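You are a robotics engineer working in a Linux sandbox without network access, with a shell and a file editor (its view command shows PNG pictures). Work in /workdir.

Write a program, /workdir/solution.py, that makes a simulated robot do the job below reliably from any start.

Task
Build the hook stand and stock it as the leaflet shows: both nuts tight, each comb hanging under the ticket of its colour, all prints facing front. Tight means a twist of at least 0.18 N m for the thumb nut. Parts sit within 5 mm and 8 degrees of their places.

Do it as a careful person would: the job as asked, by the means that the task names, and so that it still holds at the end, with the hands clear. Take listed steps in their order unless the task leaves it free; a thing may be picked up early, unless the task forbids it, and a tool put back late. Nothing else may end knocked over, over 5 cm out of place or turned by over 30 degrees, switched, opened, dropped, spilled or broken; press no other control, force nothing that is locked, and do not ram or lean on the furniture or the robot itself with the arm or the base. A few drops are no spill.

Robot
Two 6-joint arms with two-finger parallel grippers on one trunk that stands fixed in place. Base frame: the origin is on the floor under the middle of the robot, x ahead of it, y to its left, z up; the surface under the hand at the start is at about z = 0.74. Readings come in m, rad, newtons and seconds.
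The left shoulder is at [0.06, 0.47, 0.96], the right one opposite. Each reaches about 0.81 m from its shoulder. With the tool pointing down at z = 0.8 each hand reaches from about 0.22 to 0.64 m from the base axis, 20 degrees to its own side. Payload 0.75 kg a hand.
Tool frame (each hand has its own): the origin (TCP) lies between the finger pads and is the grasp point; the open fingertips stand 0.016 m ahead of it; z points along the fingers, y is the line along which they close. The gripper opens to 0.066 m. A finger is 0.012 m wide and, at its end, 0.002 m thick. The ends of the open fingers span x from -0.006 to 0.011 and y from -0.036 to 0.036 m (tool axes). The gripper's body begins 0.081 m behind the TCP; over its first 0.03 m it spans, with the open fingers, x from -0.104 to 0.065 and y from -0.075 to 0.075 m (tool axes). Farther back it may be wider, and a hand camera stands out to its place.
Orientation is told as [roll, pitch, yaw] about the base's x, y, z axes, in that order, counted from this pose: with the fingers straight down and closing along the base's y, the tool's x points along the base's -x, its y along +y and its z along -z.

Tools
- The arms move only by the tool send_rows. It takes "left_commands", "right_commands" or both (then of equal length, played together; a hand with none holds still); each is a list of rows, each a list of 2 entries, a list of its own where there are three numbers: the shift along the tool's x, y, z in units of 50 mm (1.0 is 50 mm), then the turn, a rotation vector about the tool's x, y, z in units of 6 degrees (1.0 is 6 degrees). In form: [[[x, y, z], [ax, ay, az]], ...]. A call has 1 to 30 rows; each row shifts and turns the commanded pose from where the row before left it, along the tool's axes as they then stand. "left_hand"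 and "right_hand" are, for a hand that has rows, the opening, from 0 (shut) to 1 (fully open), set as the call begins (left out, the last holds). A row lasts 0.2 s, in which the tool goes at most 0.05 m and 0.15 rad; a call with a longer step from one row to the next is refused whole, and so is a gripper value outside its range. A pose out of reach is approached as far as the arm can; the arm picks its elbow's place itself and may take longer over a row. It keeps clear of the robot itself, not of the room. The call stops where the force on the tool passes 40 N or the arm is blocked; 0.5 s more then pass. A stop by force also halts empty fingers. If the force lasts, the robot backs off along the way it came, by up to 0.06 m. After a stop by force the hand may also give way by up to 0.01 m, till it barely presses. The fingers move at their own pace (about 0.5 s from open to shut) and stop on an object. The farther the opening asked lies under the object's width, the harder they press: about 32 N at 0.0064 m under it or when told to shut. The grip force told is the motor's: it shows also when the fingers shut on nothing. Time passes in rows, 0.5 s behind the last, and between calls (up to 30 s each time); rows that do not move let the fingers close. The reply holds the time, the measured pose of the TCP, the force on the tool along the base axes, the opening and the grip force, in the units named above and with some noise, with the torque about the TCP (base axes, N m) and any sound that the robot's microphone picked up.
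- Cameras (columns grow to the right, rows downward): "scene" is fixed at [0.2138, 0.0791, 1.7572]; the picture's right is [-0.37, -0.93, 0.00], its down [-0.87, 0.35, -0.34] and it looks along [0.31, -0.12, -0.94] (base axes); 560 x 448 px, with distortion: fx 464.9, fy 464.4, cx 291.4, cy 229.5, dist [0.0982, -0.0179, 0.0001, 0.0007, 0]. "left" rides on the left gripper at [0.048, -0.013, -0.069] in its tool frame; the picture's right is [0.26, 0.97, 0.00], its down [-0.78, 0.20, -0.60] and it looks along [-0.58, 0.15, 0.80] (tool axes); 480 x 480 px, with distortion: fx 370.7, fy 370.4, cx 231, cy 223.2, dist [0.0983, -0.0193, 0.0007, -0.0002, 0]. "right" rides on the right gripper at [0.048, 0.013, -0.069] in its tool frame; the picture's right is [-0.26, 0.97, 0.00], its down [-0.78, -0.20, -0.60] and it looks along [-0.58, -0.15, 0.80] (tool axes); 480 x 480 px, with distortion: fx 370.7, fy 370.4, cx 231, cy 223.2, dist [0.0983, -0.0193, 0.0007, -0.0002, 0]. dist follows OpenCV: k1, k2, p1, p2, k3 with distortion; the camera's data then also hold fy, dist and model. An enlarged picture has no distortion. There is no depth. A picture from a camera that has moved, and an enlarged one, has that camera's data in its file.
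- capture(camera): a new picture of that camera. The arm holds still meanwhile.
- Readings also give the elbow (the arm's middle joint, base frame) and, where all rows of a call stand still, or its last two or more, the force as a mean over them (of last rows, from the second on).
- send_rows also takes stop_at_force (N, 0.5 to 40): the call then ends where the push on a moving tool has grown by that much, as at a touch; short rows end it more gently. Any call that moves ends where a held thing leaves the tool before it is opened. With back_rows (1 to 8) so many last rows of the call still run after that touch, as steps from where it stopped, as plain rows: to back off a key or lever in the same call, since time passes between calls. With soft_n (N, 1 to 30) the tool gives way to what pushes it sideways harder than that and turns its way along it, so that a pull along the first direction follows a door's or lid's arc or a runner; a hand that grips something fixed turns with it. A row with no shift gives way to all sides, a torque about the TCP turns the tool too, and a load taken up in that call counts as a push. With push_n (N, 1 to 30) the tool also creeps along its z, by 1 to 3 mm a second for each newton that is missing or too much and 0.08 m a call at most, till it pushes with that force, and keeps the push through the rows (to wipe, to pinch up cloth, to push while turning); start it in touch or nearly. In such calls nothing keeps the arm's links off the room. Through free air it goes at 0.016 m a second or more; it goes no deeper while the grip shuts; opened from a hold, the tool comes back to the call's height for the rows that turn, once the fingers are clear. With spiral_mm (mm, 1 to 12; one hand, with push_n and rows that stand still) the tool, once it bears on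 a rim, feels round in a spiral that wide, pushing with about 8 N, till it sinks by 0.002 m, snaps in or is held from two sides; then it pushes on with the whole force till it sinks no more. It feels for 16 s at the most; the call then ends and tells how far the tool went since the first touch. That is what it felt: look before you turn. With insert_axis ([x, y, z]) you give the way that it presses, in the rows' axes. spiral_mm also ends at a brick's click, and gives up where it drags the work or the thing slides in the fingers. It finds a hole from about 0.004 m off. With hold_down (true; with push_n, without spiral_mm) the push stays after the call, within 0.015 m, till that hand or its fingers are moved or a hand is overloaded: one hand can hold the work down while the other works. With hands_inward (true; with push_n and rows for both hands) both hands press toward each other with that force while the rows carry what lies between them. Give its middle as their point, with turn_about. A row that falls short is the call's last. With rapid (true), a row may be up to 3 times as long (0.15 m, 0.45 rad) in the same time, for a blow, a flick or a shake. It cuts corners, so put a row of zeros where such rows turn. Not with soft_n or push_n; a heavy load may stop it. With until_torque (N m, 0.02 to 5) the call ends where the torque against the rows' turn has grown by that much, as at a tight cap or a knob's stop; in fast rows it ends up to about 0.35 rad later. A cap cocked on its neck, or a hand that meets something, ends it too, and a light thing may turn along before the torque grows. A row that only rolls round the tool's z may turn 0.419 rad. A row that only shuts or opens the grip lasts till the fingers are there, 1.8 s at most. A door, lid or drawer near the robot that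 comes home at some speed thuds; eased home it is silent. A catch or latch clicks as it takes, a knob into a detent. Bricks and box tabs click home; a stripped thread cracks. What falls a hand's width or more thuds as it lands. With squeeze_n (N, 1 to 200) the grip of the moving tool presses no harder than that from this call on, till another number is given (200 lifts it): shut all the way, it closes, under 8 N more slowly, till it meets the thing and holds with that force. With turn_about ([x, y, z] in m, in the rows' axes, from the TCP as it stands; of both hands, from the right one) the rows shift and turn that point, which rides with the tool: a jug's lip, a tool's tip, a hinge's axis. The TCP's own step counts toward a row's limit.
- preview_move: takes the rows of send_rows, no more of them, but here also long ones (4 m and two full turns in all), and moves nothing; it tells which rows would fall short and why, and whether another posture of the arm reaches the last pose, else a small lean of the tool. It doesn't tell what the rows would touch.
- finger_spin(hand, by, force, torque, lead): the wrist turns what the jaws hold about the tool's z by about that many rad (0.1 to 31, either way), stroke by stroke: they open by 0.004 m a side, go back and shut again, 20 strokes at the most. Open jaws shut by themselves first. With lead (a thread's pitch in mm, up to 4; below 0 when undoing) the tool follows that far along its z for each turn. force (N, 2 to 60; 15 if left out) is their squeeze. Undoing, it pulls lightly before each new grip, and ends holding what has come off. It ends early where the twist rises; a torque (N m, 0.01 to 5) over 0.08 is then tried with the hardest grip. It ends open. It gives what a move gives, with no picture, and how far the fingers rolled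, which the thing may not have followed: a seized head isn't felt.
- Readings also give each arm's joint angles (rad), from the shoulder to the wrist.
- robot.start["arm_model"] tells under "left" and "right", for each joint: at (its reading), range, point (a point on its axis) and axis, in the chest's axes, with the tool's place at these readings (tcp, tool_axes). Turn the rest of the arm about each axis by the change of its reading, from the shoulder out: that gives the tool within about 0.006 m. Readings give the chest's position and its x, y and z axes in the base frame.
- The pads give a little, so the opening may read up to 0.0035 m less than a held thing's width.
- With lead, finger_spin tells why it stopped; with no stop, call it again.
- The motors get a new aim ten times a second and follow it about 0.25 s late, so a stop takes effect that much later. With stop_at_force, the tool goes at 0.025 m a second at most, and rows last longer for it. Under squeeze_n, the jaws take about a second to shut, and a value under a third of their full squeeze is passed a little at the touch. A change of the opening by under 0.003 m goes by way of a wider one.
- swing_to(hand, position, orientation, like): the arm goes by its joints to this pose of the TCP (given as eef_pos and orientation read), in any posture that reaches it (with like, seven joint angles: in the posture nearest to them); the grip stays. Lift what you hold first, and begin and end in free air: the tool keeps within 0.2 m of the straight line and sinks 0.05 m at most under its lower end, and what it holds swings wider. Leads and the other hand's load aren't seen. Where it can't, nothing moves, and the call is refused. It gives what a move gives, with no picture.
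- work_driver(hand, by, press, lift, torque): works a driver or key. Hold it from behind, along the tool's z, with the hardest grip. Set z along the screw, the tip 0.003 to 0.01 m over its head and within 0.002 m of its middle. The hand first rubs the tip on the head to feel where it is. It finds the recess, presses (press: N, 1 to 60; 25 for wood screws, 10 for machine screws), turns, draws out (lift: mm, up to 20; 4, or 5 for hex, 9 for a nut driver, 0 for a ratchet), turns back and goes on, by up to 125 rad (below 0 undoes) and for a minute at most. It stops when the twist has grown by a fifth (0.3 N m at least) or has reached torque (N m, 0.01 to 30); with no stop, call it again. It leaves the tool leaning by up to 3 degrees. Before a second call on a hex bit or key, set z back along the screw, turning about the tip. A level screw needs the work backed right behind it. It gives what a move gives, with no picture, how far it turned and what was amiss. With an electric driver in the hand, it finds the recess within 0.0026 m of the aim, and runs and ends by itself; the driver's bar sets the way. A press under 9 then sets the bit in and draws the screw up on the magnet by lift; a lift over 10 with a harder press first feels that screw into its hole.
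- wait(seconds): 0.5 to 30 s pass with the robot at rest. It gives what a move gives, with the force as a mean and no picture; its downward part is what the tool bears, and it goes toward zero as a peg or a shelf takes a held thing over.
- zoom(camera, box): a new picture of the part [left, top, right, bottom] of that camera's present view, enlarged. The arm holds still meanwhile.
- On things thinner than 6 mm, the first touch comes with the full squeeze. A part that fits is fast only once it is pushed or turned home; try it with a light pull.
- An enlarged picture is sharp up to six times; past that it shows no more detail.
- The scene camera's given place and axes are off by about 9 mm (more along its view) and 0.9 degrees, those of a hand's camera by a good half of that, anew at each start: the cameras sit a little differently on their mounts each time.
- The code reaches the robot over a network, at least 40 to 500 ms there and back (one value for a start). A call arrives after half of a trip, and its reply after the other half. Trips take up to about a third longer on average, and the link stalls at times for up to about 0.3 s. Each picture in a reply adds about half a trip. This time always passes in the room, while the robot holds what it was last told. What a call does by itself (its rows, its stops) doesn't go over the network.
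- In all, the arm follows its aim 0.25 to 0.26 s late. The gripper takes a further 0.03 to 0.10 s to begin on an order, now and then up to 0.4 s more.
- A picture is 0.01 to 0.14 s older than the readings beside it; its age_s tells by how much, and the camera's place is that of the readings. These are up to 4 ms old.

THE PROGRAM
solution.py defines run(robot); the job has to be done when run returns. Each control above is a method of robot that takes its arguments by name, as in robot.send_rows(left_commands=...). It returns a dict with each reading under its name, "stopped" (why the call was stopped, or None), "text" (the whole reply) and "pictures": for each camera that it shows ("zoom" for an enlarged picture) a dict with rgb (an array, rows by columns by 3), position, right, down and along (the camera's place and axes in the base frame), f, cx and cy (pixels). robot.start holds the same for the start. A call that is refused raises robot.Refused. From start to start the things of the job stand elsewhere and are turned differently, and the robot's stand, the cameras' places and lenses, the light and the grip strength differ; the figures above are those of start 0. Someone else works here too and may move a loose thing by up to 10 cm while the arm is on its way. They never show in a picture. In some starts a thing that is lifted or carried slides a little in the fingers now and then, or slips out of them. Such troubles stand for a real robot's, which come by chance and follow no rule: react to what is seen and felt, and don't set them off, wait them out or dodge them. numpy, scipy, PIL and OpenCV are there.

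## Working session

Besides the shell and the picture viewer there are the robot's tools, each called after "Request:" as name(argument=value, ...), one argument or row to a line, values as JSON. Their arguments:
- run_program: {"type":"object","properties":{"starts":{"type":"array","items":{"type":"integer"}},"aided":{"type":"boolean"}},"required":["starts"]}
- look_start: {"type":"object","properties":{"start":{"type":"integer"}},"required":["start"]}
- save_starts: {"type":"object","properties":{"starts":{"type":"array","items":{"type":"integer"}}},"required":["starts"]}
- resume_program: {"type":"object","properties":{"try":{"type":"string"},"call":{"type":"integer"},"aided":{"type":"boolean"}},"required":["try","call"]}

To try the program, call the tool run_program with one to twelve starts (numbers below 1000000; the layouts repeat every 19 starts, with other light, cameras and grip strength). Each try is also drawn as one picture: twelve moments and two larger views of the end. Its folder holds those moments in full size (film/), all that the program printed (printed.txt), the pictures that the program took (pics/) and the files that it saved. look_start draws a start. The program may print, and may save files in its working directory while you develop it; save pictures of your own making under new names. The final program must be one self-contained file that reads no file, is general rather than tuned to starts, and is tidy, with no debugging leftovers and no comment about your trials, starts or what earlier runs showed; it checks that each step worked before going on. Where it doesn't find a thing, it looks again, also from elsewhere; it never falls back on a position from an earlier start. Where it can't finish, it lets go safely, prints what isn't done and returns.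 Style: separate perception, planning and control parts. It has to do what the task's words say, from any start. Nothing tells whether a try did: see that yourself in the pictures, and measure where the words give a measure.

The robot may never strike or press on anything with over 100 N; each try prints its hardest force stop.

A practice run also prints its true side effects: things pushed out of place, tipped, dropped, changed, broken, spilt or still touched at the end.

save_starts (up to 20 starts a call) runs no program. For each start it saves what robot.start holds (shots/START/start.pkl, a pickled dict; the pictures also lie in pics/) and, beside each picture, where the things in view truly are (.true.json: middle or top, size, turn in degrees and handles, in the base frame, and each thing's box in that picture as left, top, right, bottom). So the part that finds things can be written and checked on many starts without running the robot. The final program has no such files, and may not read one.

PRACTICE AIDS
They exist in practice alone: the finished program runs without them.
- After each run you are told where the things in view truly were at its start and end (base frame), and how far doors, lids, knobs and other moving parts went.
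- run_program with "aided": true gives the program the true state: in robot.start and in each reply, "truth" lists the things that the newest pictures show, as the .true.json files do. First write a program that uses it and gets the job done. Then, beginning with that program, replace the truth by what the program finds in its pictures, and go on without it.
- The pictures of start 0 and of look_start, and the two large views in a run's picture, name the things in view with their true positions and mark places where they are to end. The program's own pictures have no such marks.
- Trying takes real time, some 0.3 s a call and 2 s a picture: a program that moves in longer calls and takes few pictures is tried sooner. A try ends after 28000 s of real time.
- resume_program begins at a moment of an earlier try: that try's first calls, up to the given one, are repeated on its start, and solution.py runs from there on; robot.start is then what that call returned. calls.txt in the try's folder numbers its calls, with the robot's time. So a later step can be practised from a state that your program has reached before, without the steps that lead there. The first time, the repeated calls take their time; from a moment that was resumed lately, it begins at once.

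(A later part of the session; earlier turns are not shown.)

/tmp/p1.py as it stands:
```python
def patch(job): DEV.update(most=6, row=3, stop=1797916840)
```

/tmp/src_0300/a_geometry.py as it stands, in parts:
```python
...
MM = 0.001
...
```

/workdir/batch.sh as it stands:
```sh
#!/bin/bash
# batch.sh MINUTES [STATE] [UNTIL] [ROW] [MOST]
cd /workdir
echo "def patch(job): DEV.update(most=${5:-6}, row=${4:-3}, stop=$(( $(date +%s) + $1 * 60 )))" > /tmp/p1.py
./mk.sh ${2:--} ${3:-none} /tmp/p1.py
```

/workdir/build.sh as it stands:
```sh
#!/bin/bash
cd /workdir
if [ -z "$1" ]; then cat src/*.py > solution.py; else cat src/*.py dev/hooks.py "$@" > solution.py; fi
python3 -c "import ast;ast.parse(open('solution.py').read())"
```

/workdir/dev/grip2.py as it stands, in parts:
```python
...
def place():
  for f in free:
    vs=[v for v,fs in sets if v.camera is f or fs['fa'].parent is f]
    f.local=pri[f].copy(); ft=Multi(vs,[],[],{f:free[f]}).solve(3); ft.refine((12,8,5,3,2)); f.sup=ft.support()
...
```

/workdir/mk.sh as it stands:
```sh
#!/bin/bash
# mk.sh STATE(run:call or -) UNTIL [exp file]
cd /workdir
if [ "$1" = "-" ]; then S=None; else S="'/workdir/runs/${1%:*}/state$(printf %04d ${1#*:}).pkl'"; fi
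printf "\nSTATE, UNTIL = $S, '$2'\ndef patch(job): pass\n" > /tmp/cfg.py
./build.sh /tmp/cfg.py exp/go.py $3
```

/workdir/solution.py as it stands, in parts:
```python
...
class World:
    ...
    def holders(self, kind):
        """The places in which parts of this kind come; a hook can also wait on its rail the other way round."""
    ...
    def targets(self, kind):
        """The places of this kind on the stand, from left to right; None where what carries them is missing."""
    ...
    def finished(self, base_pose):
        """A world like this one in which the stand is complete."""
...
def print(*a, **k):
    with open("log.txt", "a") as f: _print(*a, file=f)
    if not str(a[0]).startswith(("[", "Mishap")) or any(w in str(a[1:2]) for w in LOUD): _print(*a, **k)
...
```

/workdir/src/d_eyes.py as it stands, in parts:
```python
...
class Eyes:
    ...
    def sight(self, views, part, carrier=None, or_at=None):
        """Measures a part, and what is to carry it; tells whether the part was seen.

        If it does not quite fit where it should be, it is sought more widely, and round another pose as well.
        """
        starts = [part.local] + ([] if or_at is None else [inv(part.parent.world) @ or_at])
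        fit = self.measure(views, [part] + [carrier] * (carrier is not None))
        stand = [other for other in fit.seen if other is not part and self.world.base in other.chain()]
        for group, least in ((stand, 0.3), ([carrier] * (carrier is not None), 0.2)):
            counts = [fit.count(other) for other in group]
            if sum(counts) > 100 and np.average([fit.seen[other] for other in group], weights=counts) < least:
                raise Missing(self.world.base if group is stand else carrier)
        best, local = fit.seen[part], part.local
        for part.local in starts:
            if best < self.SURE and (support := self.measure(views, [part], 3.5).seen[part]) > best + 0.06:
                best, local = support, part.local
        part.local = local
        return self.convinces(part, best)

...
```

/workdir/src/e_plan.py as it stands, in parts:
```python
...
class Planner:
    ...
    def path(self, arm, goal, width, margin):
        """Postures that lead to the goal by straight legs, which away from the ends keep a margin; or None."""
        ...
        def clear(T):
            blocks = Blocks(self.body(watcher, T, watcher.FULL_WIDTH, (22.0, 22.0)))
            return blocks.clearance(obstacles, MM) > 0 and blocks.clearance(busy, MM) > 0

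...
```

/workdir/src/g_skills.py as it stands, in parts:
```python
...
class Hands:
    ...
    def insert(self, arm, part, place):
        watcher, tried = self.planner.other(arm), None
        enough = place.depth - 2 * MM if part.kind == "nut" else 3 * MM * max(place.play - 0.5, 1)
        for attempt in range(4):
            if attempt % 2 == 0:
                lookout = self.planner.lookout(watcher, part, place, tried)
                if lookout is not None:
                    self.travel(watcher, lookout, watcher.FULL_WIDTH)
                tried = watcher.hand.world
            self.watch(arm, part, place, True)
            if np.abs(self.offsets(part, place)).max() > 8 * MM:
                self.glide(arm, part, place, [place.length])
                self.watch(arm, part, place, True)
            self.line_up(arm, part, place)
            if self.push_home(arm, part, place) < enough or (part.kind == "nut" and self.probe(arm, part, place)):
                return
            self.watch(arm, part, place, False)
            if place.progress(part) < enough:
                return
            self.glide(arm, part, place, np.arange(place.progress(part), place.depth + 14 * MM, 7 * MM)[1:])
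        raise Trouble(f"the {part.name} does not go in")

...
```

```bash
cd /workdir; sed -n 300,545p src/e_plan.py
```

```text
        self.reserved = [swept]
        for part in filter(in_the_way, stuck):
            raise Trouble(f"the {part.name} cannot be put out of the base's way")
        self.reserved = []
        return None

    def base_goal(self):
        """Where the stand faces the robot with all its places in reach of the hands."""
        x, y, _ = apply(inv(self.world.table.world), [0.38, 0.0, TABLE_HEIGHT]) / MM
        return self.world.table.world @ at(max(x, TABLE_FRONT + 80), np.clip(y, MATS_Y[1][1] + 186, MATS_Y[0][0] - 186))

    def base_way(self):
        """Poses that lead the base to its goal. A wide turn is made midway between the mats.

        Half a turn goes the way round in which the arm that has farther to reach ends up with the nearer end.
        """
        start, goal = self.world.base.world, self.base_goal()
        yaw, turn = yaw_of(start), wrap(yaw_of(goal) - yaw_of(start))
        stops = [(*start[:2, 3], yaw), (*goal[:2, 3], yaw + turn)]
        if abs(turn) > 25 * DEG:
            x, y, _ = apply(self.world.table.world, np.array([8, (MATS_Y[0][0] + MATS_Y[1][1]) / 2, 0]) * MM)
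            if abs(turn) > 160 * DEG and turn * y < 0:
                turn -= np.sign(turn) * 2 * np.pi
            stops[1:] = [(x, y, yaw), (x, y, yaw + turn), (*goal[:2, 3], yaw + turn)]
        way = stops[:1]
        for first, last in zip(stops, stops[1:]):
            change = np.subtract(last, first)
            count = round((np.linalg.norm(change[:2]) + 0.17 * abs(change[2])) / 0.015)
            way += [first + change * (k + 1) / count for k in range(count)]
        return np.array([pose((x, y, TABLE_HEIGHT), about_z(yaw)) for x, y, yaw in way])

    def coverage(self, arm, way):
        """For each grasp on the base, its cost and how many poses of a way the arm can follow with it."""
        base = self.world.base
        hands = way[:, None] @ self.grasps(base).poses
        strain = np.maximum(arm.strain(hands), arm.strain(hands @ back(STANDOFF)))
        jumps = np.abs(np.diff(arm.calibration.true_joints(hands), axis=0, prepend=np.nan)).max(2) > 0.6
        costs = 0.5 * self.efforts(arm, base, base.place.turned(base.local)) + self.grasps(base).costs
        return costs, np.cumprod((strain < 0.95) & ~jumps, 0).sum(0)

    def tow(self, arm, index, way, obstacles):
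        """A hand's part in sliding the base, and the hand's blocks for as long as it has room on the way."""
        base, bodies = self.world.base, []
        grasp, width = self.grasps(base).poses[index], self.grasps(base).widths[index]
        with_load = Blocks.of([thing for thing in self.world.things() + self.world.bounds if thing is not base])
        cost, opening = self.room(arm, base, base.place.turned(base.local), grasp, width, with_load, True)
        for T in way if cost < np.inf else ():
            body = Blocks([item for d in (0, STANDOFF) for item in self.body(arm, T @ grasp @ back(d), opening, (10, 3))])
            if body.clearance(obstacles, MM) < 0:
                break
            bodies.append(body)
        return Move(cost, base, arm, grasp, width, base.place, (opening, opening)), bodies

    def slide(self, way):
        """The grips that take the heavy base farthest along a way, and the poses that they cover.

        The last grasp of each arm stands for none: one hand alone only draws the base nearer, by its middle.
        """
        obstacles, points = self.obstacles(self.world.base), self.grasps(self.world.base).poses[:, :2, 3]
        (left, left_counts), (right, right_counts) = (self.coverage(arm, way) for arm in self.arms)
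        costs = np.full((len(points) + 1,) * 2, np.inf)
        costs[:-1, :-1] = (left[:, None] + right + 1.0 / (np.linalg.norm(points[:, None] - points, axis=2) + 0.01)
                           + np.linalg.norm(points[:, None] + points, axis=2) / 0.12)
        costs[:-1, -1], costs[-1, :-1] = (cost + 16 + np.abs(points[:, 1]) / 0.02 for cost in (left, right))
        counts, tows = np.minimum.outer(np.append(left_counts, 5), np.append(right_counts, 5)), {}
        for _ in range(400):
            scores = np.where(counts >= min(3, len(way)), costs - 0.4 * counts, np.inf)
            pair = np.unravel_index(scores.argmin(), scores.shape)
            if scores[pair] == np.inf:
                break
            team, count = [(arm, k) for arm, k in zip(self.arms, pair) if k < len(points)], counts[pair]
            for arm, k in set(team) - set(tows):
                line = counts[k] if arm is self.arms[0] else counts[:, k]
                tows[arm, k] = self.tow(arm, k, way[:line.max()], obstacles)
                np.minimum(line, len(tows[arm, k][1]), out=line)
            if counts[pair] == count and len(team) == 2:
                apart = [a.clearance(b, MM) > 0 for a, b in zip(*(tows[member][1] for member in team))]
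                counts[pair] = np.cumprod(apart).sum()
            if counts[pair] == count:
                return [tows[member][0] for member in team], way[:count]
        raise Trouble("there is no way to slide the base")

    def posture(self, arm, joints, width):
        """An arm on its way, with what it holds."""
        upper, fore, T = arm.calibration.chain(joints)
        items = self.gripper(arm, T, width, (6.0, 3.0)) + [(limb.shape, P, 15) for limb, P in zip(arm.limbs, (upper, fore))]
        return Blocks(items + ([(arm.held.shape, T @ arm.held.local, 4)] if arm.held else []))

    def path(self, arm, goal, width, margin):
        """Postures that lead to the goal by straight legs, which away from the ends keep a margin; or None."""
        obstacles, ends = self.obstacles(also=self.other(arm).body), [arm.joints, goal]
        tight = [min(self.posture(arm, end, width).clearance(obstacles) - MM, 0) for end in ends]
        if tight[1] < -5 * MM:
            return None
        nodes = ends + [via for end in ends for via in self.vias(arm, end)] + [self.parking(arm)]
        marks = [apply(arm.calibration.tool(end), PINCH) for end in ends]

        def free(a, b):
            shift, turn = gap_between(arm.links.tool(a), arm.links.tool(b))
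            count = int((shift + 0.17 * turn + 0.1 * np.abs(b - a).max()) / (12 * MM)) + 2
            for share in sorted(np.linspace(0, 1, count), key=lambda share: (share * 7 + 0.5) % 1):
                joints = a + (b - a) * share
                tip = apply(arm.calibration.tool(joints), PINCH)
                need = min(margin, *(least + 0.3 * max(np.linalg.norm(tip - mark) - 15 * MM, 0)
                                      for least, mark in zip(tight, marks)))
                if self.posture(arm, joints, width).clearance(obstacles, margin + MM) < need:
                    return False
            return True

        def length(a, b):
            return 0.3 + np.abs((b - a) * [2, 2, 1.5, 0.7, 0.7, 0.7]).max()

        done, queue = set(), [(0.0, 0.0, [0])]
        while queue:
            _, cost, trail = heapq.heappop(queue)
            if trail[-1] in done or (len(trail) > 1 and not free(nodes[trail[-2]], nodes[trail[-1]])):
                continue
            if trail[-1] == 1:
                return [nodes[k] for k in trail[1:]]
            done.add(trail[-1])
            for k in set(range(len(nodes))) - done:
                total = cost + length(nodes[trail[-1]], nodes[k])
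                heapq.heappush(queue, (total + (k != 1) * length(nodes[k], goal), total, trail + [k]))
        return None

    @staticmethod
    def vias(arm, joints):
        """Postures above and behind a posture, with the hand turned the same way."""
        T = arm.calibration.tool(joints)
        inward = unit((arm.links.shoulder - T[:3, 3] + T[:3, 2] * arm.links.hand) * [1, 1, 0])
        shifts = [UP * up + inward * pull for up, pull in ((0.04, 0.005), (0.09, 0.02), (0.15, 0.05), (0.24, 0.12))]
        shifts += [-T[:3, 2] * 0.06, [-0.06, 0, 0.02], inward * 0.12 + UP * 0.06]
        vias = [arm.calibration.joints_for(shifted(T, shift)) for shift in shifts]
        return [via for via in vias if arm.links.strain(via) < 1.3 and np.abs(via - joints).max() < 1.3]

    def parking(self, arm):
        """A folded posture in which the arm hides least of the table from the scene camera."""
        spots = np.array(list(itertools.product(np.arange(0.25, 0.7, 0.04), np.arange(-0.56, 0.57, 0.04), [0.76])))
        camera, options = self.eyes.scene_camera.world, []
        seen = apply(inv(camera), spots)
        for waist in (-0.3, 0.1, 0.5, 0.9, 1.3, 1.7):
            joints = np.array([arm.sign * waist, -0.6, 1.95, 0.0, 1.6, 0.0])
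            body = [Frame("", T, None, frame.shape) for frame, T in zip(arm.body, arm.links.chain(joints))]
            hidden = (Caster(camera, body).cast(seen[:, :2] / seen[:, 2:])[0] < 8).sum()
            options.append((hidden + 3 * waist, joints))
        return min(options, key=lambda option: option[0])[1]

    def viewpoints(self, arm, point, distances, heights):
        """Poses of a hand whose camera looks at a point: the easiest one for each place of the camera."""
        found = []
        for distance, height, bearing in itertools.product(distances, heights, range(0, 360, 20)):
            along = about_z(bearing * DEG) @ about_y(height * DEG) @ X
            right = unit(np.cross(along, UP))
            camera = pose(point - along * distance, np.column_stack([right, np.cross(along, right), along]))
            hands = np.array([camera @ at(yaw=roll) for roll in range(0, 360, 30)]) @ inv(arm.camera.local)
            strain = arm.strain(hands) + 0.1 * np.abs(arm.calibration.true_joints(hands) - arm.joints).max(1)
            found += [[hands[k] for k in np.argsort(strain)[:4] if strain[k] < 0.9]]
        return [hands for hands in found if hands]

    def inspections(self, arm):
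        """Poses, well clear of all things, from which a hand's camera sees its own side of the kit in different ways."""
        obstacles, chosen = self.obstacles(also=self.other(arm).body), []
        for x, y in ((0, 290), (110, 280), (60, 120), (0, 210)):
            point = apply(self.world.table.world, np.array([x, arm.sign * y, 20]) * MM)
            hands = [T for group in self.viewpoints(arm, point, (0.27,), (45, 65)) for T in group
                     if Blocks(self.body(arm, T, arm.FULL_WIDTH, (45.0, 45.0))).clearance(obstacles, MM) > 0]
            if hands:
                postures = arm.calibration.true_joints(np.array(hands))
                known = arm.calibration.true_joints(np.array([arm.hand.world, *chosen]))
                novelty = np.linalg.norm(postures[:, None] - known, axis=2).min(1)
                chosen.append(hands[np.argmin(np.abs(novelty - 1.3) + arm.links.strain(postures))])
        return chosen

    def rounds(self, first):
        """Arms and points of the table to look at in a search, beginning with this point if there is one."""
        points = apply(self.world.table.world, np.array(list(itertools.product((-80, 130), range(-400, 500, 200), [0]))) * MM)
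        points = points[np.argsort(points[:, 1], kind="stable")]
        for point in ([] if first is None else [first]) + list(points):
            for arm in self.arms:
                if arm.sign * point[1] > -0.1:
                    yield arm, point

    def outlooks(self, arm, point, heights):
        """Poses, well clear of all things, from which a hand's camera looks at a point."""
        obstacles = self.obstacles(also=self.other(arm).body)
        for hands in self.viewpoints(arm, point, (0.28,), heights):
            yield from itertools.islice((T for T in hands if Blocks(
                self.body(arm, T, arm.FULL_WIDTH, (35.0, 35.0))).clearance(obstacles, MM) > 0), 1)

    def overlook(self, arm, point):
        """An easy pose from which a hand's camera looks down at a point as steeply as it can; or None."""
        for height in (75, 55, 38):
            if hands := list(self.outlooks(arm, point, (height,))):
                return min(hands, key=arm.strain)
        return None

    def vantage(self, arm, parts):
        """The pose from which a hand's camera shows these parts best; or None."""
        middle = np.mean([apply(part.world, part.shape.middle) for part in parts], 0)
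        fit, options = Fit([self.eyes.lenses[arm]], parts, self.eyes.scenery(), {arm.hand: doubt(1, 1)}), [(0.0, None)]
        for T in list(self.outlooks(arm, middle, (20, 40, 65))):
            with arm.imagined(T):
                fit.sample()
            options.append((sum(fit.count(part) ** 0.5 for part in parts), T))
        return max(options, key=lambda option: option[0])[1]

    def lookout(self, watcher, part, place, avoid=None):
        """Where the free hand best sees a held part at the mouth of a place; None if it may stay where it is."""
        worker, eyes = self.other(watcher), self.eyes
        hands = [place.pose(s) @ inv(part.local) for s in (0, place.length)]
        hands += [hands[0] @ back(STANDOFF)]
        busy = Blocks([item for T in hands for item in self.body(worker, T, 0.04, (12.0, 12.0))])
        obstacles, tips = self.obstacles(also=worker.body), apply(place.pose(place.depth), part.tips)
        carriers = place.parent.chain()[:-1]
        free = {part: eyes.doubt_of(part), worker.hand: doubt(2, 0.3), watcher.hand: doubt(2, 0.3)}
        free.update({carrier: eyes.doubt_of(carrier) for carrier in carriers[:1]})
        fit = Fit([], [part, *(carriers or self.world.mats)], eyes.scenery(), free, limit=80)

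        def foresee(*views):
            fit.views = views
            return fit.foresee()

        def blur(T, others=None):
            with watcher.imagined(T):
                others = foresee(eyes.lenses[worker], *eyes.foreseen(None, tips)) if others is None else others
                fit.normal = np.eye(len(others)) + 0.3 * others + foresee(*eyes.foreseen(watcher, tips))
                sight = unit(tips.mean(0) - watcher.camera.world[:3, 3])
            edge_on = part.kind in FLAT and abs(sight @ place.pose()[:3, 0]) < 0.2
            spreads = [fit.spread(part, place.parent, tip)[:3] * [1, 1, 0.5] for tip in part.tips]
            return np.linalg.norm(spreads, axis=1).mean() * (1 + 3 * edge_on)

        def clear(T):
            blocks = Blocks(self.body(watcher, T, watcher.FULL_WIDTH, (22.0, 22.0)))
            return blocks.clearance(obstacles, MM) > 0 and blocks.clearance(busy, MM) > 0

        hands = [T for group in self.viewpoints(watcher, tips.mean(0), (0.2, 0.3), (12, 30, 50))
                 for T in itertools.islice(filter(clear, group), len(tips))
                 if avoid is None or gap_between(T, avoid)[0] > 0.06]
        with watcher.imagined(watcher.calibration.tool(self.parking(watcher))):
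            usual = foresee(eyes.lenses[worker], *eyes.foreseen(None, tips))
        options = [(blur(T), T) for T in sorted(hands, key=lambda T: blur(T, usual))[:8]]
        if avoid is None and clear(watcher.hand.world):
            options.append((0.8 * blur(watcher.hand.world), None))
        if not options:
            raise Trouble(f"there is no place from which to watch the {part.name}")
        return min(options, key=lambda option: option[0])[1]
```

```bash
cd /workdir; python3 - <<'E'
import sys; sys.path.insert(0,'dev'); from sub import *
sub('src/d_eyes.py', """        best, local = fit.seen[part], part.local
        for part.local in starts:
            if best < self.SURE and (support""", """        best, local, enough = fit.seen[part], part.local, self.SURE if or_at is None else self.CERTAIN
        for part.local in starts:
            if best < enough and (support""")
sub('src/g_skills.py', """        enough = place.depth - 2 * MM if part.kind == "nut" else 3 * MM * max(place.play - 0.5, 1)
""", """        enough = min(3 * MM * max(place.play - 0.5, 1), place.depth / 4) if part.kind != "nut" else place.depth - 2 * MM
""")
sub('src/e_plan.py', """        if avoid is None and clear(watcher.hand.world):
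""", """        if (avoid is None and clear(watcher.hand.world)) or (avoid is not None and not options):
""")
E
grep -n "Place(" src/b_parts.py; sed -n 215,395p src/b_parts.py
```

```text
311:        return Place(self.table, inv(self.table.world) @ T)
339:        return [Place(self.table, seat, depth) for seat in seats]
345:            slot = Place(base, at(SLOT_X, 0, PLATE_TOP), SLOT_TOP - PLATE_TOP)
347:            return [Place(base, leaning, 6.4, [(0, 0, 12), (-12, 0, 34)], rest=slot)]
350:                "upright": [Place(base, at(POST_X, y, PLATE_TOP), SOCKET_TOP - PLATE_TOP) for y in (POST_Y, -POST_Y)],
351:                "panel": [Place(base, at(POST_X, 0, PLATE_TOP), GROOVE_TOP - PLATE_TOP, [(0, 0, 38), (-36, 0, 42)])],
352:                "bar": [Place(base, at(POST_X, 0, PLATE_TOP + POST_LENGTH), STUD_TOP - POST_LENGTH)],
358:            return [upright and Place(upright, seat, depth) for upright in carriers]
361:            return [carriers[0] and Place(carriers[0], at(0, y, BAR_HEIGHT), 12, way) for y in SEATS.values()]
363:            return [hook and Place(hook, at(0, 0, HOOK_FLOOR), HOOK_TOP - HOOK_FLOOR, colour=colour)
367:        return [hook and Place(hook, seat, 4.6 - tip, way, colour, 2.2) for hook, colour in zip(carriers, COLOURS)]
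        self.rest = rest
        self.way = np.array([(0, 0, 0), *(way or [(0, 0, depth + 20)])]) * MM
        self.marks = np.append(0, np.cumsum(np.linalg.norm(np.diff(self.way, axis=0), axis=1)))
        self.length = self.marks[-1]

    def offset(self, distance):
        """The shift from the seat at this distance along the way, in the base's axes."""
        shift = np.array([np.interp(distance, self.marks, axis) for axis in self.way.T])
        return self.parent.world[:3, :3] @ (shift + min(distance, 0) * unit(self.way[1]))

    def pose(self, distance=0.0):
        return shifted(self.parent.world @ self.seat, self.offset(distance))

    def turned(self, seat):
        """The same place for a part that sits in it like this."""
        place = copy.copy(self)
        place.seat = seat
        return place

    def progress(self, part):
        """How far along the way the part's tips are."""
        tip, distances = part.tips.mean(0), np.arange(-0.01, self.length, 0.25 * MM)
        shift = self.parent.world[:3, :3].T @ (apply(part.world, tip) - apply(self.pose(), tip))
        way = np.column_stack([np.interp(distances, self.marks, axis) for axis in self.way.T])
        way += np.minimum(distances, 0)[:, None] * unit(self.way[1])
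        return distances[np.linalg.norm(way - shift, axis=1).argmin()]

    def misfit(self, part):
        """Distance and angle between a part and the seat, in the best of its equal turns."""
        seats = [self.pose() @ turn for turn in part.turns]
        turn, seat = min(((gap_between(seat, part.world)[1], seat) for seat in seats), key=lambda entry: entry[0])
        points = part.tips if part.kind == "comb" else np.vstack([part.tips, part.shape.middle])
        return np.linalg.norm(apply(seat, points) - apply(part.world, points), axis=1).max(), turn

    def holds(self, part, slack=1.0):
        """Whether a part sits here as it should."""
        if part.kind == "nut":
            return part.tight
        shift, turn = self.misfit(part)
        rise = abs(part.world[2, 3] - self.pose()[2, 3])
        lean = 7.5 * DEG if part.kind in ("ticket", "sign") else 6 * DEG
        return bool(shift < 4.0 * MM * slack and rise < 2.5 * MM * slack and turn < lean * slack)


class World:
    """The table with the kit on it, as far as it is known."""
    NAMES = ["base", "upright", "upright", "panel", "bar", "nut", "nut", "hook", "hook", "hook", "hook",
             *(f"{colour} {kind}" for kind in ("comb", "ticket") for colour in COLOURS), "sign"]
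    STEPS = ["base", "upright", "panel", "bar", "nut", "hook", "comb", "ticket", "sign"]

    def __init__(self):
        self.table = Frame("table", pose(UP * TABLE_HEIGHT), None, SHAPES["table"])
        self.mats = [Frame(name, np.eye(4), self.table, SHAPES[name]) for name in ("left mat", "right mat")]
        self.bounds = [Frame("keep out", np.eye(4), self.table, SHAPES["keep out"]),
                       Frame("platform", np.eye(4), None, SHAPES["platform"])]
        self.parts = [Part(name) for name in self.NAMES]
        self.base = self.parts[0]

    def of_kind(self, kind):
        return [part for part in self.parts if part.kind == kind]

    def known(self):
        return [part for part in self.parts if all(link.parent for link in part.chain() if link in self.parts)]

    def things(self):
        """All that has a known place and can be seen."""
        return [self.table] + self.mats + self.known()

    def load(self, carrier):
        return [part for part in self.parts if part.parent is carrier]

    def burden(self, part):
        """The parts that have to come off before this one can be taken out."""
        above = {"upright": "bar", "panel": "bar", "bar": "nut"}.get(part.kind) if part.parent is self.base else None
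        return self.load(part) + [other for other in self.of_kind(above) if self.on_stand(other)]

    def on_stand(self, part):
        return self.base in part.chain()[1:]

    def ground(self, point):
        """The height of the table, mat or base plate under a point."""
        x, y, _ = apply(inv(self.table.world), point) / MM
        height = MAT_TOP * any(MAT_X[0] < x < MAT_X[1] and low < y < high for low, high in MATS_Y)
        if self.base.parent and (np.abs(apply(inv(self.base.world), point)) < self.base.shape.high)[:2].all():
            height = PLATE_TOP
        return TABLE_HEIGHT + height * MM

    def put(self, part, place, T=None):
        """Notes a part's place. On the stand, its axes are those of its equal turns that face the front."""
        part.parent, part.place, part.seated = place.parent, place, False
        part.world = place.pose() if T is None else T
        if place.parent is not self.table:
            part.local = min((part.local @ turn for turn in part.turns), key=lambda local: abs(yaw_of(local)))

    def spot(self, T):
        """The place of a part that lies loose in this pose."""
        return Place(self.table, inv(self.table.world) @ T)

    def lay(self, part, T):
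        self.put(part, self.spot(T))

    @staticmethod
    def settle(part):
        """A part that is seen within a hair of its seat's height rests on that seat."""
        if part.place and part.place.depth:
            rise = part.local[2, 3] - part.place.seat[2, 3]
            part.local = shifted(part.local, -UP * rise * (abs(rise) < 2 * MM))

    def lose(self, part):
        """Notes that a part's place is unknown; only the base keeps its load."""
        for other in self.load(part) if part is not self.base else ():
            self.lose(other)
        part.parent, part.place, part.seated = None, None, False

    def holders(self, kind):
        """The places in which parts of this kind come; a hook can also wait on its rail the other way round."""
        seats, depth = {
            "upright": ([at(*spot, MAT_TOP) for spot in UPRIGHT_HOLDERS], 20),
            "panel": ([at(*PANEL_HOLDER, MAT_TOP, 90)], 26),
            "hook": ([at(RAIL_X, y, RAIL_TOP, yaw) for yaw in (0, 180) for y in HOOK_HOLDERS], 27),
            "comb": ([at(*spot, MAT_TOP) @ pose(rotation=about_y(-1.5 * DEG)) for spot in COMB_HOLDERS], 15.2),
            "ticket": ([at(*spot, MAT_TOP) for spot in TICKET_HOLDERS], 10.1),
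            "sign": ([at(*SIGN_HOLDER, MAT_TOP)], 9.8),
        }.get(kind, ([], 0))
        return [Place(self.table, seat, depth) for seat in seats]

    def targets(self, kind):
        """The places of this kind on the stand, from left to right; None where what carries them is missing."""
        base = self.base
        if kind == "sign":
            slot = Place(base, at(SLOT_X, 0, PLATE_TOP), SLOT_TOP - PLATE_TOP)
            leaning = at(SLOT_X + 0.2, 0, PLATE_TOP + 4) @ pose(rotation=about_y(-SIGN_LEAN))
            return [Place(base, leaning, 6.4, [(0, 0, 12), (-12, 0, 34)], rest=slot)]
        if kind in ("upright", "panel", "bar"):
            return {
                "upright": [Place(base, at(POST_X, y, PLATE_TOP), SOCKET_TOP - PLATE_TOP) for y in (POST_Y, -POST_Y)],
                "panel": [Place(base, at(POST_X, 0, PLATE_TOP), GROOVE_TOP - PLATE_TOP, [(0, 0, 38), (-36, 0, 42)])],
                "bar": [Place(base, at(POST_X, 0, PLATE_TOP + POST_LENGTH), STUD_TOP - POST_LENGTH)],
            }[kind]
        carrier = {"nut": "upright", "hook": "bar", "comb": "hook", "ticket": "hook"}[kind]
        carriers = [place and self.sitting(place, carrier) for place in self.targets(carrier)]
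        if kind == "nut":
            seat, depth = at(0, 0, POST_LENGTH + BAR_HEIGHT), STUD_TOP - POST_LENGTH - BAR_HEIGHT
            return [upright and Place(upright, seat, depth) for upright in carriers]
        if kind == "hook":
            way = [(0, 0, 16), (-2, 0, 24), (-2, 0, 45)]
            return [carriers[0] and Place(carriers[0], at(0, y, BAR_HEIGHT), 12, way) for y in SEATS.values()]
        if kind == "ticket":
            return [hook and Place(hook, at(0, 0, HOOK_FLOOR), HOOK_TOP - HOOK_FLOOR, colour=colour)
                    for hook, colour in zip(carriers, COLOURS)]
        seat, tip, rise = at(COMB_X, 0, WIRE_Z + 1.9 - HOLE_TOP), WIRE_TIP[0] - COMB_X, WIRE_TIP[2] - WIRE_Z
        way = [(-3, 0, 3.4), (WIRE_BEND - COMB_X, 0, 3.4), (tip, 0, 3.4 + rise), (tip - 22, 0, 3.4 + rise)]
        return [hook and Place(hook, seat, 4.6 - tip, way, colour, 2.2) for hook, colour in zip(carriers, COLOURS)]

    def finished(self, base_pose):
        """A world like this one in which the stand is complete."""
        world = World()
        world.table.local = self.table.local
        world.lay(world.base, base_pose)
        for kind in self.STEPS[1:]:
            for part, place in zip(world.of_kind(kind), world.targets(kind)):
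                world.put(part, place)
        return world

    def sitting(self, place, kind):
        """The part of this kind that was put into a place, if any."""
        for part in self.of_kind(kind):
            if part.place and part.place.depth and part.parent is place.parent:
                if gap_between(part.place.seat, place.seat)[0] < 10 * MM:
                    return part
        return None

    def home(self, place, kind):
        """The part that fills a place as it should, if any."""
        part = self.sitting(place, kind)
        return part if part and part.seated and part.colour == place.colour else None

    def vacancies(self, kind):
        """The holders and places on the stand in which no part of this kind sits."""
        places = self.holders(kind) + (self.targets(kind) if self.base.parent and kind != "base" else [])
        return [place for place in places if place and not self.sitting(place, kind)]
```

```bash
cd /workdir; ./build.sh; cd dev; python3 - <<'E'
import runpy
g=runpy.run_path('/workdir/solution.py')
w=g['World'](); f=w.finished(g['pose']((0.4,0,0.74)))
for k in w.STEPS[1:]:
    p=f.targets(k)[0]; print(k, round(p.depth*1e3,1), round(1e3*min(3e-3*max(p.play-0.5,1), p.depth/4),2), [round(h.depth*1e3) for h in f.holders(k)][:1])
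E
cd ..; ./batch.sh 58
```

```text
upright 30.0 3.0 [20]
panel 17.6 3.0 [26]
bar 31.0 3.0 []
nut 11.0 2.75 []
hook 12.0 3.0 [27]
comb 38.1 5.1 [15]
ticket 11.1 2.77 [10]
sign 6.4 1.6 [10]
```

Request:
run_program(
  starts=[114,116,106,108],
  aided=true,
)

```text
start 114: the program ran to its end; ended at 768 s after 501 calls; force stops 0; side effects: hooks bar is still touched; picture: runs/047_start114/film.png
truly, at the start (base frame, m): hook stand base middle [0.577, -0.003, 0.762], turned -97.0 degrees; upright middle [0.655, 0.245, 0.829], turned -90.0 degrees; upright middle [0.655, 0.305, 0.829], turned -90.0 degrees; dotted back panel middle [0.52, 0.38, 0.812], turned 0.0 degrees; hook bar middle [0.438, -0.027, 0.751], turned -88.0 degrees; display hook middle [0.434, -0.233, 0.779], turned -90.0 degrees; green comb middle [0.647, -0.335, 0.801], turned -90.0 degrees; green ticket middle [0.465, 0.24, 0.766], turned -90.0 degrees; display hook middle [0.434, -0.285, 0.779], turned -90.0 degrees; pink comb middle [0.567, -0.255, 0.801], turned -90.0 degrees; pink ticket middle [0.545, 0.24, 0.766], turned -90.0 degrees; display hook middle [0.434, -0.337, 0.779], turned -90.0 degrees; orange comb middle [0.647, -0.255, 0.801], turned -90.0 degrees; orange ticket middle [0.465, 0.31, 0.766], turned -90.0 degrees; display hook middle [0.434, -0.389, 0.779], turned -90.0 degrees; purple comb middle [0.567, -0.335, 0.801], turned -90.0 degrees
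truly, at the end (base frame, m): hook stand base middle [0.388, -0.004, 0.762], turned -90.0 degrees; upright middle [0.43, -0.154, 0.837], turned -180.0 degrees; upright middle [0.43, 0.146, 0.837], turned -180.0 degrees; dotted back panel middle [0.433, -0.003, 0.82], turned -90.0 degrees; hook bar middle [0.432, -0.071, 0.948], turned -90.0 degrees; display hook middle [0.434, -0.233, 0.779], turned -90.0 degrees; green comb middle [0.647, -0.335, 0.801], turned -90.0 degrees; green ticket middle [0.465, 0.24, 0.766], turned -90.0 degrees; display hook middle [0.434, -0.285, 0.779], turned -90.0 degrees; pink comb middle [0.567, -0.255, 0.801], turned -90.0 degrees; display hook middle [0.434, -0.337, 0.779], turned -90.0 degrees; orange comb middle [0.647, -0.255, 0.801], turned -90.0 degrees; orange ticket middle [0.465, 0.31, 0.766], turned -90.0 degrees; display hook middle [0.434, -0.389, 0.779], turned -90.0 degrees; purple comb middle [0.567, -0.335, 0.801], turned -90.0 degrees; front sign middle [0.385, 0.275, 0.764], turned -90.0 degrees
[498 764s 848r] TROUBLE Trouble('the bar does not go in') ['carry:2835', 'carry:2674', 'deliver:2657', 'insert:2556']
[500 765s 852r] TROUBLE Trouble('there is no place to put the bar down') ['work:2912', 'stepping:3201', 'advance:2878', 'unloading:1701']
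[501 765s 856r] TROUBLE Trouble('there is no place to put the bar down') ['work:2912', 'stepping:3201', 'advance:2878', 'unloading:1701']
halted at bar call 501
real 856 cpu 222

start 116: the program ran to its end; ended at 1839 s after 1190 calls; force stops 0; side effects: none; picture: runs/047_start116/film.png
truly, at the start (base frame, m): hook stand base middle [0.589, -0.015, 0.762], turned -77.0 degrees; upright middle [0.655, 0.245, 0.829], turned -90.0 degrees; upright middle [0.655, 0.305, 0.829], turned -90.0 degrees; dotted back panel middle [0.52, 0.38, 0.812], turned 0.0 degrees; hook bar middle [0.442, -0.024, 0.751], turned -90.0 degrees; display hook middle [0.434, -0.233, 0.779], turned -90.0 degrees; green comb middle [0.647, -0.335, 0.801], turned -90.0 degrees; green ticket middle [0.465, 0.24, 0.766], turned -90.0 degrees; display hook middle [0.434, -0.285, 0.779], turned -90.0 degrees; pink comb middle [0.567, -0.255, 0.801], turned -90.0 degrees; pink ticket middle [0.545, 0.24, 0.766], turned -90.0 degrees; display hook middle [0.434, -0.337, 0.779], turned -90.0 degrees; orange comb middle [0.647, -0.255, 0.801], turned -90.0 degrees; orange ticket middle [0.465, 0.31, 0.766], turned -90.0 degrees; display hook middle [0.434, -0.389, 0.779], turned -90.0 degrees; purple comb middle [0.567, -0.335, 0.801], turned -90.0 degrees
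truly, at the end (base frame, m): hook stand base middle [0.391, 0.002, 0.762], turned -90.0 degrees; upright middle [0.433, -0.148, 0.837], turned 178.0 degrees; upright middle [0.434, 0.152, 0.837], turned -91.0 degrees; dotted back panel middle [0.434, 0.002, 0.82], turned -90.0 degrees; hook bar middle [0.435, 0.001, 0.9], turned 90.0 degrees; display hook middle [0.398, -0.033, 0.902], turned -90.0 degrees; green comb middle [0.383, 0.102, 0.854], turned -88.0 degrees; green ticket middle [0.432, 0.101, 0.933], turned -90.0 degrees; display hook middle [0.398, -0.101, 0.902], turned -90.0 degrees; pink comb middle [0.386, 0.034, 0.854], turned -91.0 degrees; pink ticket middle [0.432, 0.034, 0.933], turned -90.0 degrees; display hook middle [0.398, 0.034, 0.902], turned -90.0 degrees; orange comb middle [0.388, -0.033, 0.855], turned -91.0 degrees; orange ticket middle [0.432, -0.034, 0.933], turned -90.0 degrees; display hook middle [0.399, 0.102, 0.902], turned -90.0 degrees; purple comb middle [0.384, -0.101, 0.854], turned -92.0 degrees
[109 167s 200r] TROUBLE Missing('the bar is not where it should be') ['carry:2673', 'pick:2429', 'grip:2384', 'approach:2370']
The stand is built and stocked.
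TRUE base [0.391, 0.002, 0.762] -90.0 upright: 43,150,97 y-1 t0; 42,-150,97 y268 t0 | panel: 43,0,80 y0 t0 | bar: 44,-1,160 y180 t0 | hook: 8,100,162 y0 t2; 7,32,162 y0 t2; 7,-35,162 y0 t2; 7,-103,162 y0 t2 | comb: g-8,100,114 y2 t2; p-5,32,114 y-1 t2; o-3,-35,115 y-1 t2; p-7,-103,114 y-2 t2 | ticket: g41,99,193 y0 t7; p41,32,193 y0 t7; o41,-36,193 y0 t7
real 2004 cpu 579

start 106: the program ran to its end; ended at 1998 s after 1242 calls; force stops 0; side effects: none; picture: runs/047_start106/film.png
truly, at the start (base frame, m): hook stand base middle [0.561, 0.001, 0.762], turned -76.0 degrees; upright middle [0.605, 0.245, 0.829], turned -90.0 degrees; upright middle [0.605, 0.305, 0.829], turned -90.0 degrees; dotted back panel middle [0.47, 0.38, 0.812], turned 0.0 degrees; hook bar middle [0.402, -0.006, 0.751], turned -94.0 degrees; display hook middle [0.384, -0.233, 0.779], turned -90.0 degrees; green comb middle [0.597, -0.335, 0.801], turned -90.0 degrees; green ticket middle [0.415, 0.24, 0.766], turned -90.0 degrees; display hook middle [0.384, -0.285, 0.779], turned -90.0 degrees; pink comb middle [0.517, -0.255, 0.801], turned -90.0 degrees; pink ticket middle [0.495, 0.24, 0.766], turned -90.0 degrees; display hook middle [0.384, -0.337, 0.779], turned -90.0 degrees; orange comb middle [0.597, -0.255, 0.801], turned -90.0 degrees; orange ticket middle [0.415, 0.31, 0.766], turned -90.0 degrees; display hook middle [0.384, -0.389, 0.779], turned -90.0 degrees; purple comb middle [0.517, -0.335, 0.801], turned -90.0 degrees
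truly, at the end (base frame, m): hook stand base middle [0.403, -0.001, 0.762], turned -89.0 degrees; upright middle [0.442, 0.15, 0.837], turned -179.0 degrees; upright middle [0.448, -0.149, 0.837], turned -89.0 degrees; dotted back panel middle [0.448, 0.0, 0.82], turned -89.0 degrees; hook bar middle [0.445, 0.0, 0.9], turned -89.0 degrees; display hook middle [0.41, -0.034, 0.902], turned -89.0 degrees; green comb middle [0.391, 0.1, 0.854], turned -88.0 degrees; green ticket middle [0.44, 0.101, 0.933], turned -89.0 degrees; display hook middle [0.412, -0.104, 0.902], turned -89.0 degrees; pink comb middle [0.396, 0.032, 0.854], turned -89.0 degrees; pink ticket middle [0.442, 0.033, 0.933], turned -89.0 degrees; display hook middle [0.408, 0.032, 0.902], turned -89.0 degrees; orange comb middle [0.395, -0.034, 0.854], turned -89.0 degrees; orange ticket middle [0.444, -0.033, 0.933], turned -89.0 degrees; display hook middle [0.406, 0.1, 0.902], turned -89.0 degrees; purple comb middle [0.397, -0.104, 0.854], turned -88.0 degrees
The stand is built and stocked.
TRUE base [0.403, -0.001, 0.762] -89.0 upright: 42,150,97 y-90 t0; 42,-149,97 y0 t0 | panel: 45,0,80 y0 t3 | bar: 42,0,160 y0 t0 | hook: 5,101,162 y0 t2; 6,33,162 y0 t2; 6,-33,162 y0 t2; 7,-103,162 y0 t2 | comb: g-10,101,114 y1 t2; p-6,33,114 y0 t3; o-9,-33,114 y0 t3; p-8,-103,114 y1 t3 | ticket: g39,101,193 y0 t4; p40,33,193 y0 t7; o40,-33,193 y0 t4
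real 2090 cpu 569

start 108: the program ran to its end; ended at 2318 s after 1524 calls; force stops 0; side effects: none; picture: runs/047_start108/film.png
truly, at the start (base frame, m): hook stand base middle [0.568, 0.047, 0.762], turned -93.0 degrees; upright middle [0.605, 0.295, 0.829], turned -90.0 degrees; upright middle [0.605, 0.355, 0.829], turned -90.0 degrees; dotted back panel middle [0.47, 0.43, 0.812], turned 0.0 degrees; hook bar middle [0.408, 0.057, 0.751], turned -98.0 degrees; display hook middle [0.384, -0.183, 0.779], turned -90.0 degrees; green comb middle [0.597, -0.285, 0.801], turned -90.0 degrees; green ticket middle [0.415, 0.29, 0.766], turned -90.0 degrees; display hook middle [0.384, -0.235, 0.779], turned -90.0 degrees; pink comb middle [0.517, -0.205, 0.801], turned -90.0 degrees; pink ticket middle [0.495, 0.29, 0.766], turned -90.0 degrees; display hook middle [0.384, -0.287, 0.779], turned -90.0 degrees; orange comb middle [0.597, -0.205, 0.801], turned -90.0 degrees; orange ticket middle [0.415, 0.36, 0.766], turned -90.0 degrees; display hook middle [0.384, -0.339, 0.779], turned -90.0 degrees; purple comb middle [0.517, -0.285, 0.801], turned -90.0 degrees
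truly, at the end (base frame, m): hook stand base middle [0.388, 0.027, 0.762], turned -90.0 degrees; upright middle [0.43, 0.177, 0.837], turned -91.0 degrees; upright middle [0.431, -0.122, 0.837], turned -91.0 degrees; dotted back panel middle [0.427, 0.027, 0.82], turned -90.0 degrees; hook bar middle [0.431, 0.027, 0.9], turned -90.0 degrees; display hook middle [0.395, -0.007, 0.902], turned -90.0 degrees; green comb middle [0.381, 0.128, 0.854], turned -90.0 degrees; green ticket middle [0.429, 0.128, 0.933], turned -90.0 degrees; display hook middle [0.395, -0.076, 0.902], turned -90.0 degrees; pink comb middle [0.38, 0.061, 0.854], turned -89.0 degrees; pink ticket middle [0.428, 0.062, 0.933], turned -90.0 degrees; display hook middle [0.394, 0.128, 0.902], turned -90.0 degrees; orange comb middle [0.383, -0.007, 0.854], turned -90.0 degrees; orange ticket middle [0.429, -0.007, 0.933], turned -90.0 degrees; display hook middle [0.395, 0.061, 0.902], turned -90.0 degrees; purple comb middle [0.381, -0.076, 0.854], turned -88.0 degrees
[788 987s 1071r] TROUBLE Trouble('the nut does not go in') ['carry:2835', 'carry:2674', 'deliver:2657', 'insert:2556']
The stand is built and stocked.
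TRUE base [0.388, 0.027, 0.762] -90.0 upright: 42,150,97 y-1 t0; 43,-149,97 y-1 t0 | panel: 39,0,80 y0 t3 | bar: 43,0,160 y0 t0 | hook: 6,101,162 y0 t2; 7,34,162 y0 t2; 7,-34,162 y0 t2; 7,-103,162 y0 t2 | comb: g-7,101,114 y0 t3; p-8,34,114 y1 t2; o-5,-34,114 y0 t3; p-7,-103,114 y2 t2 | ticket: g41,101,193 y0 t3; p40,35,193 y0 t7; o41,-34,193 y0 t7
real 2412 cpu 621
```

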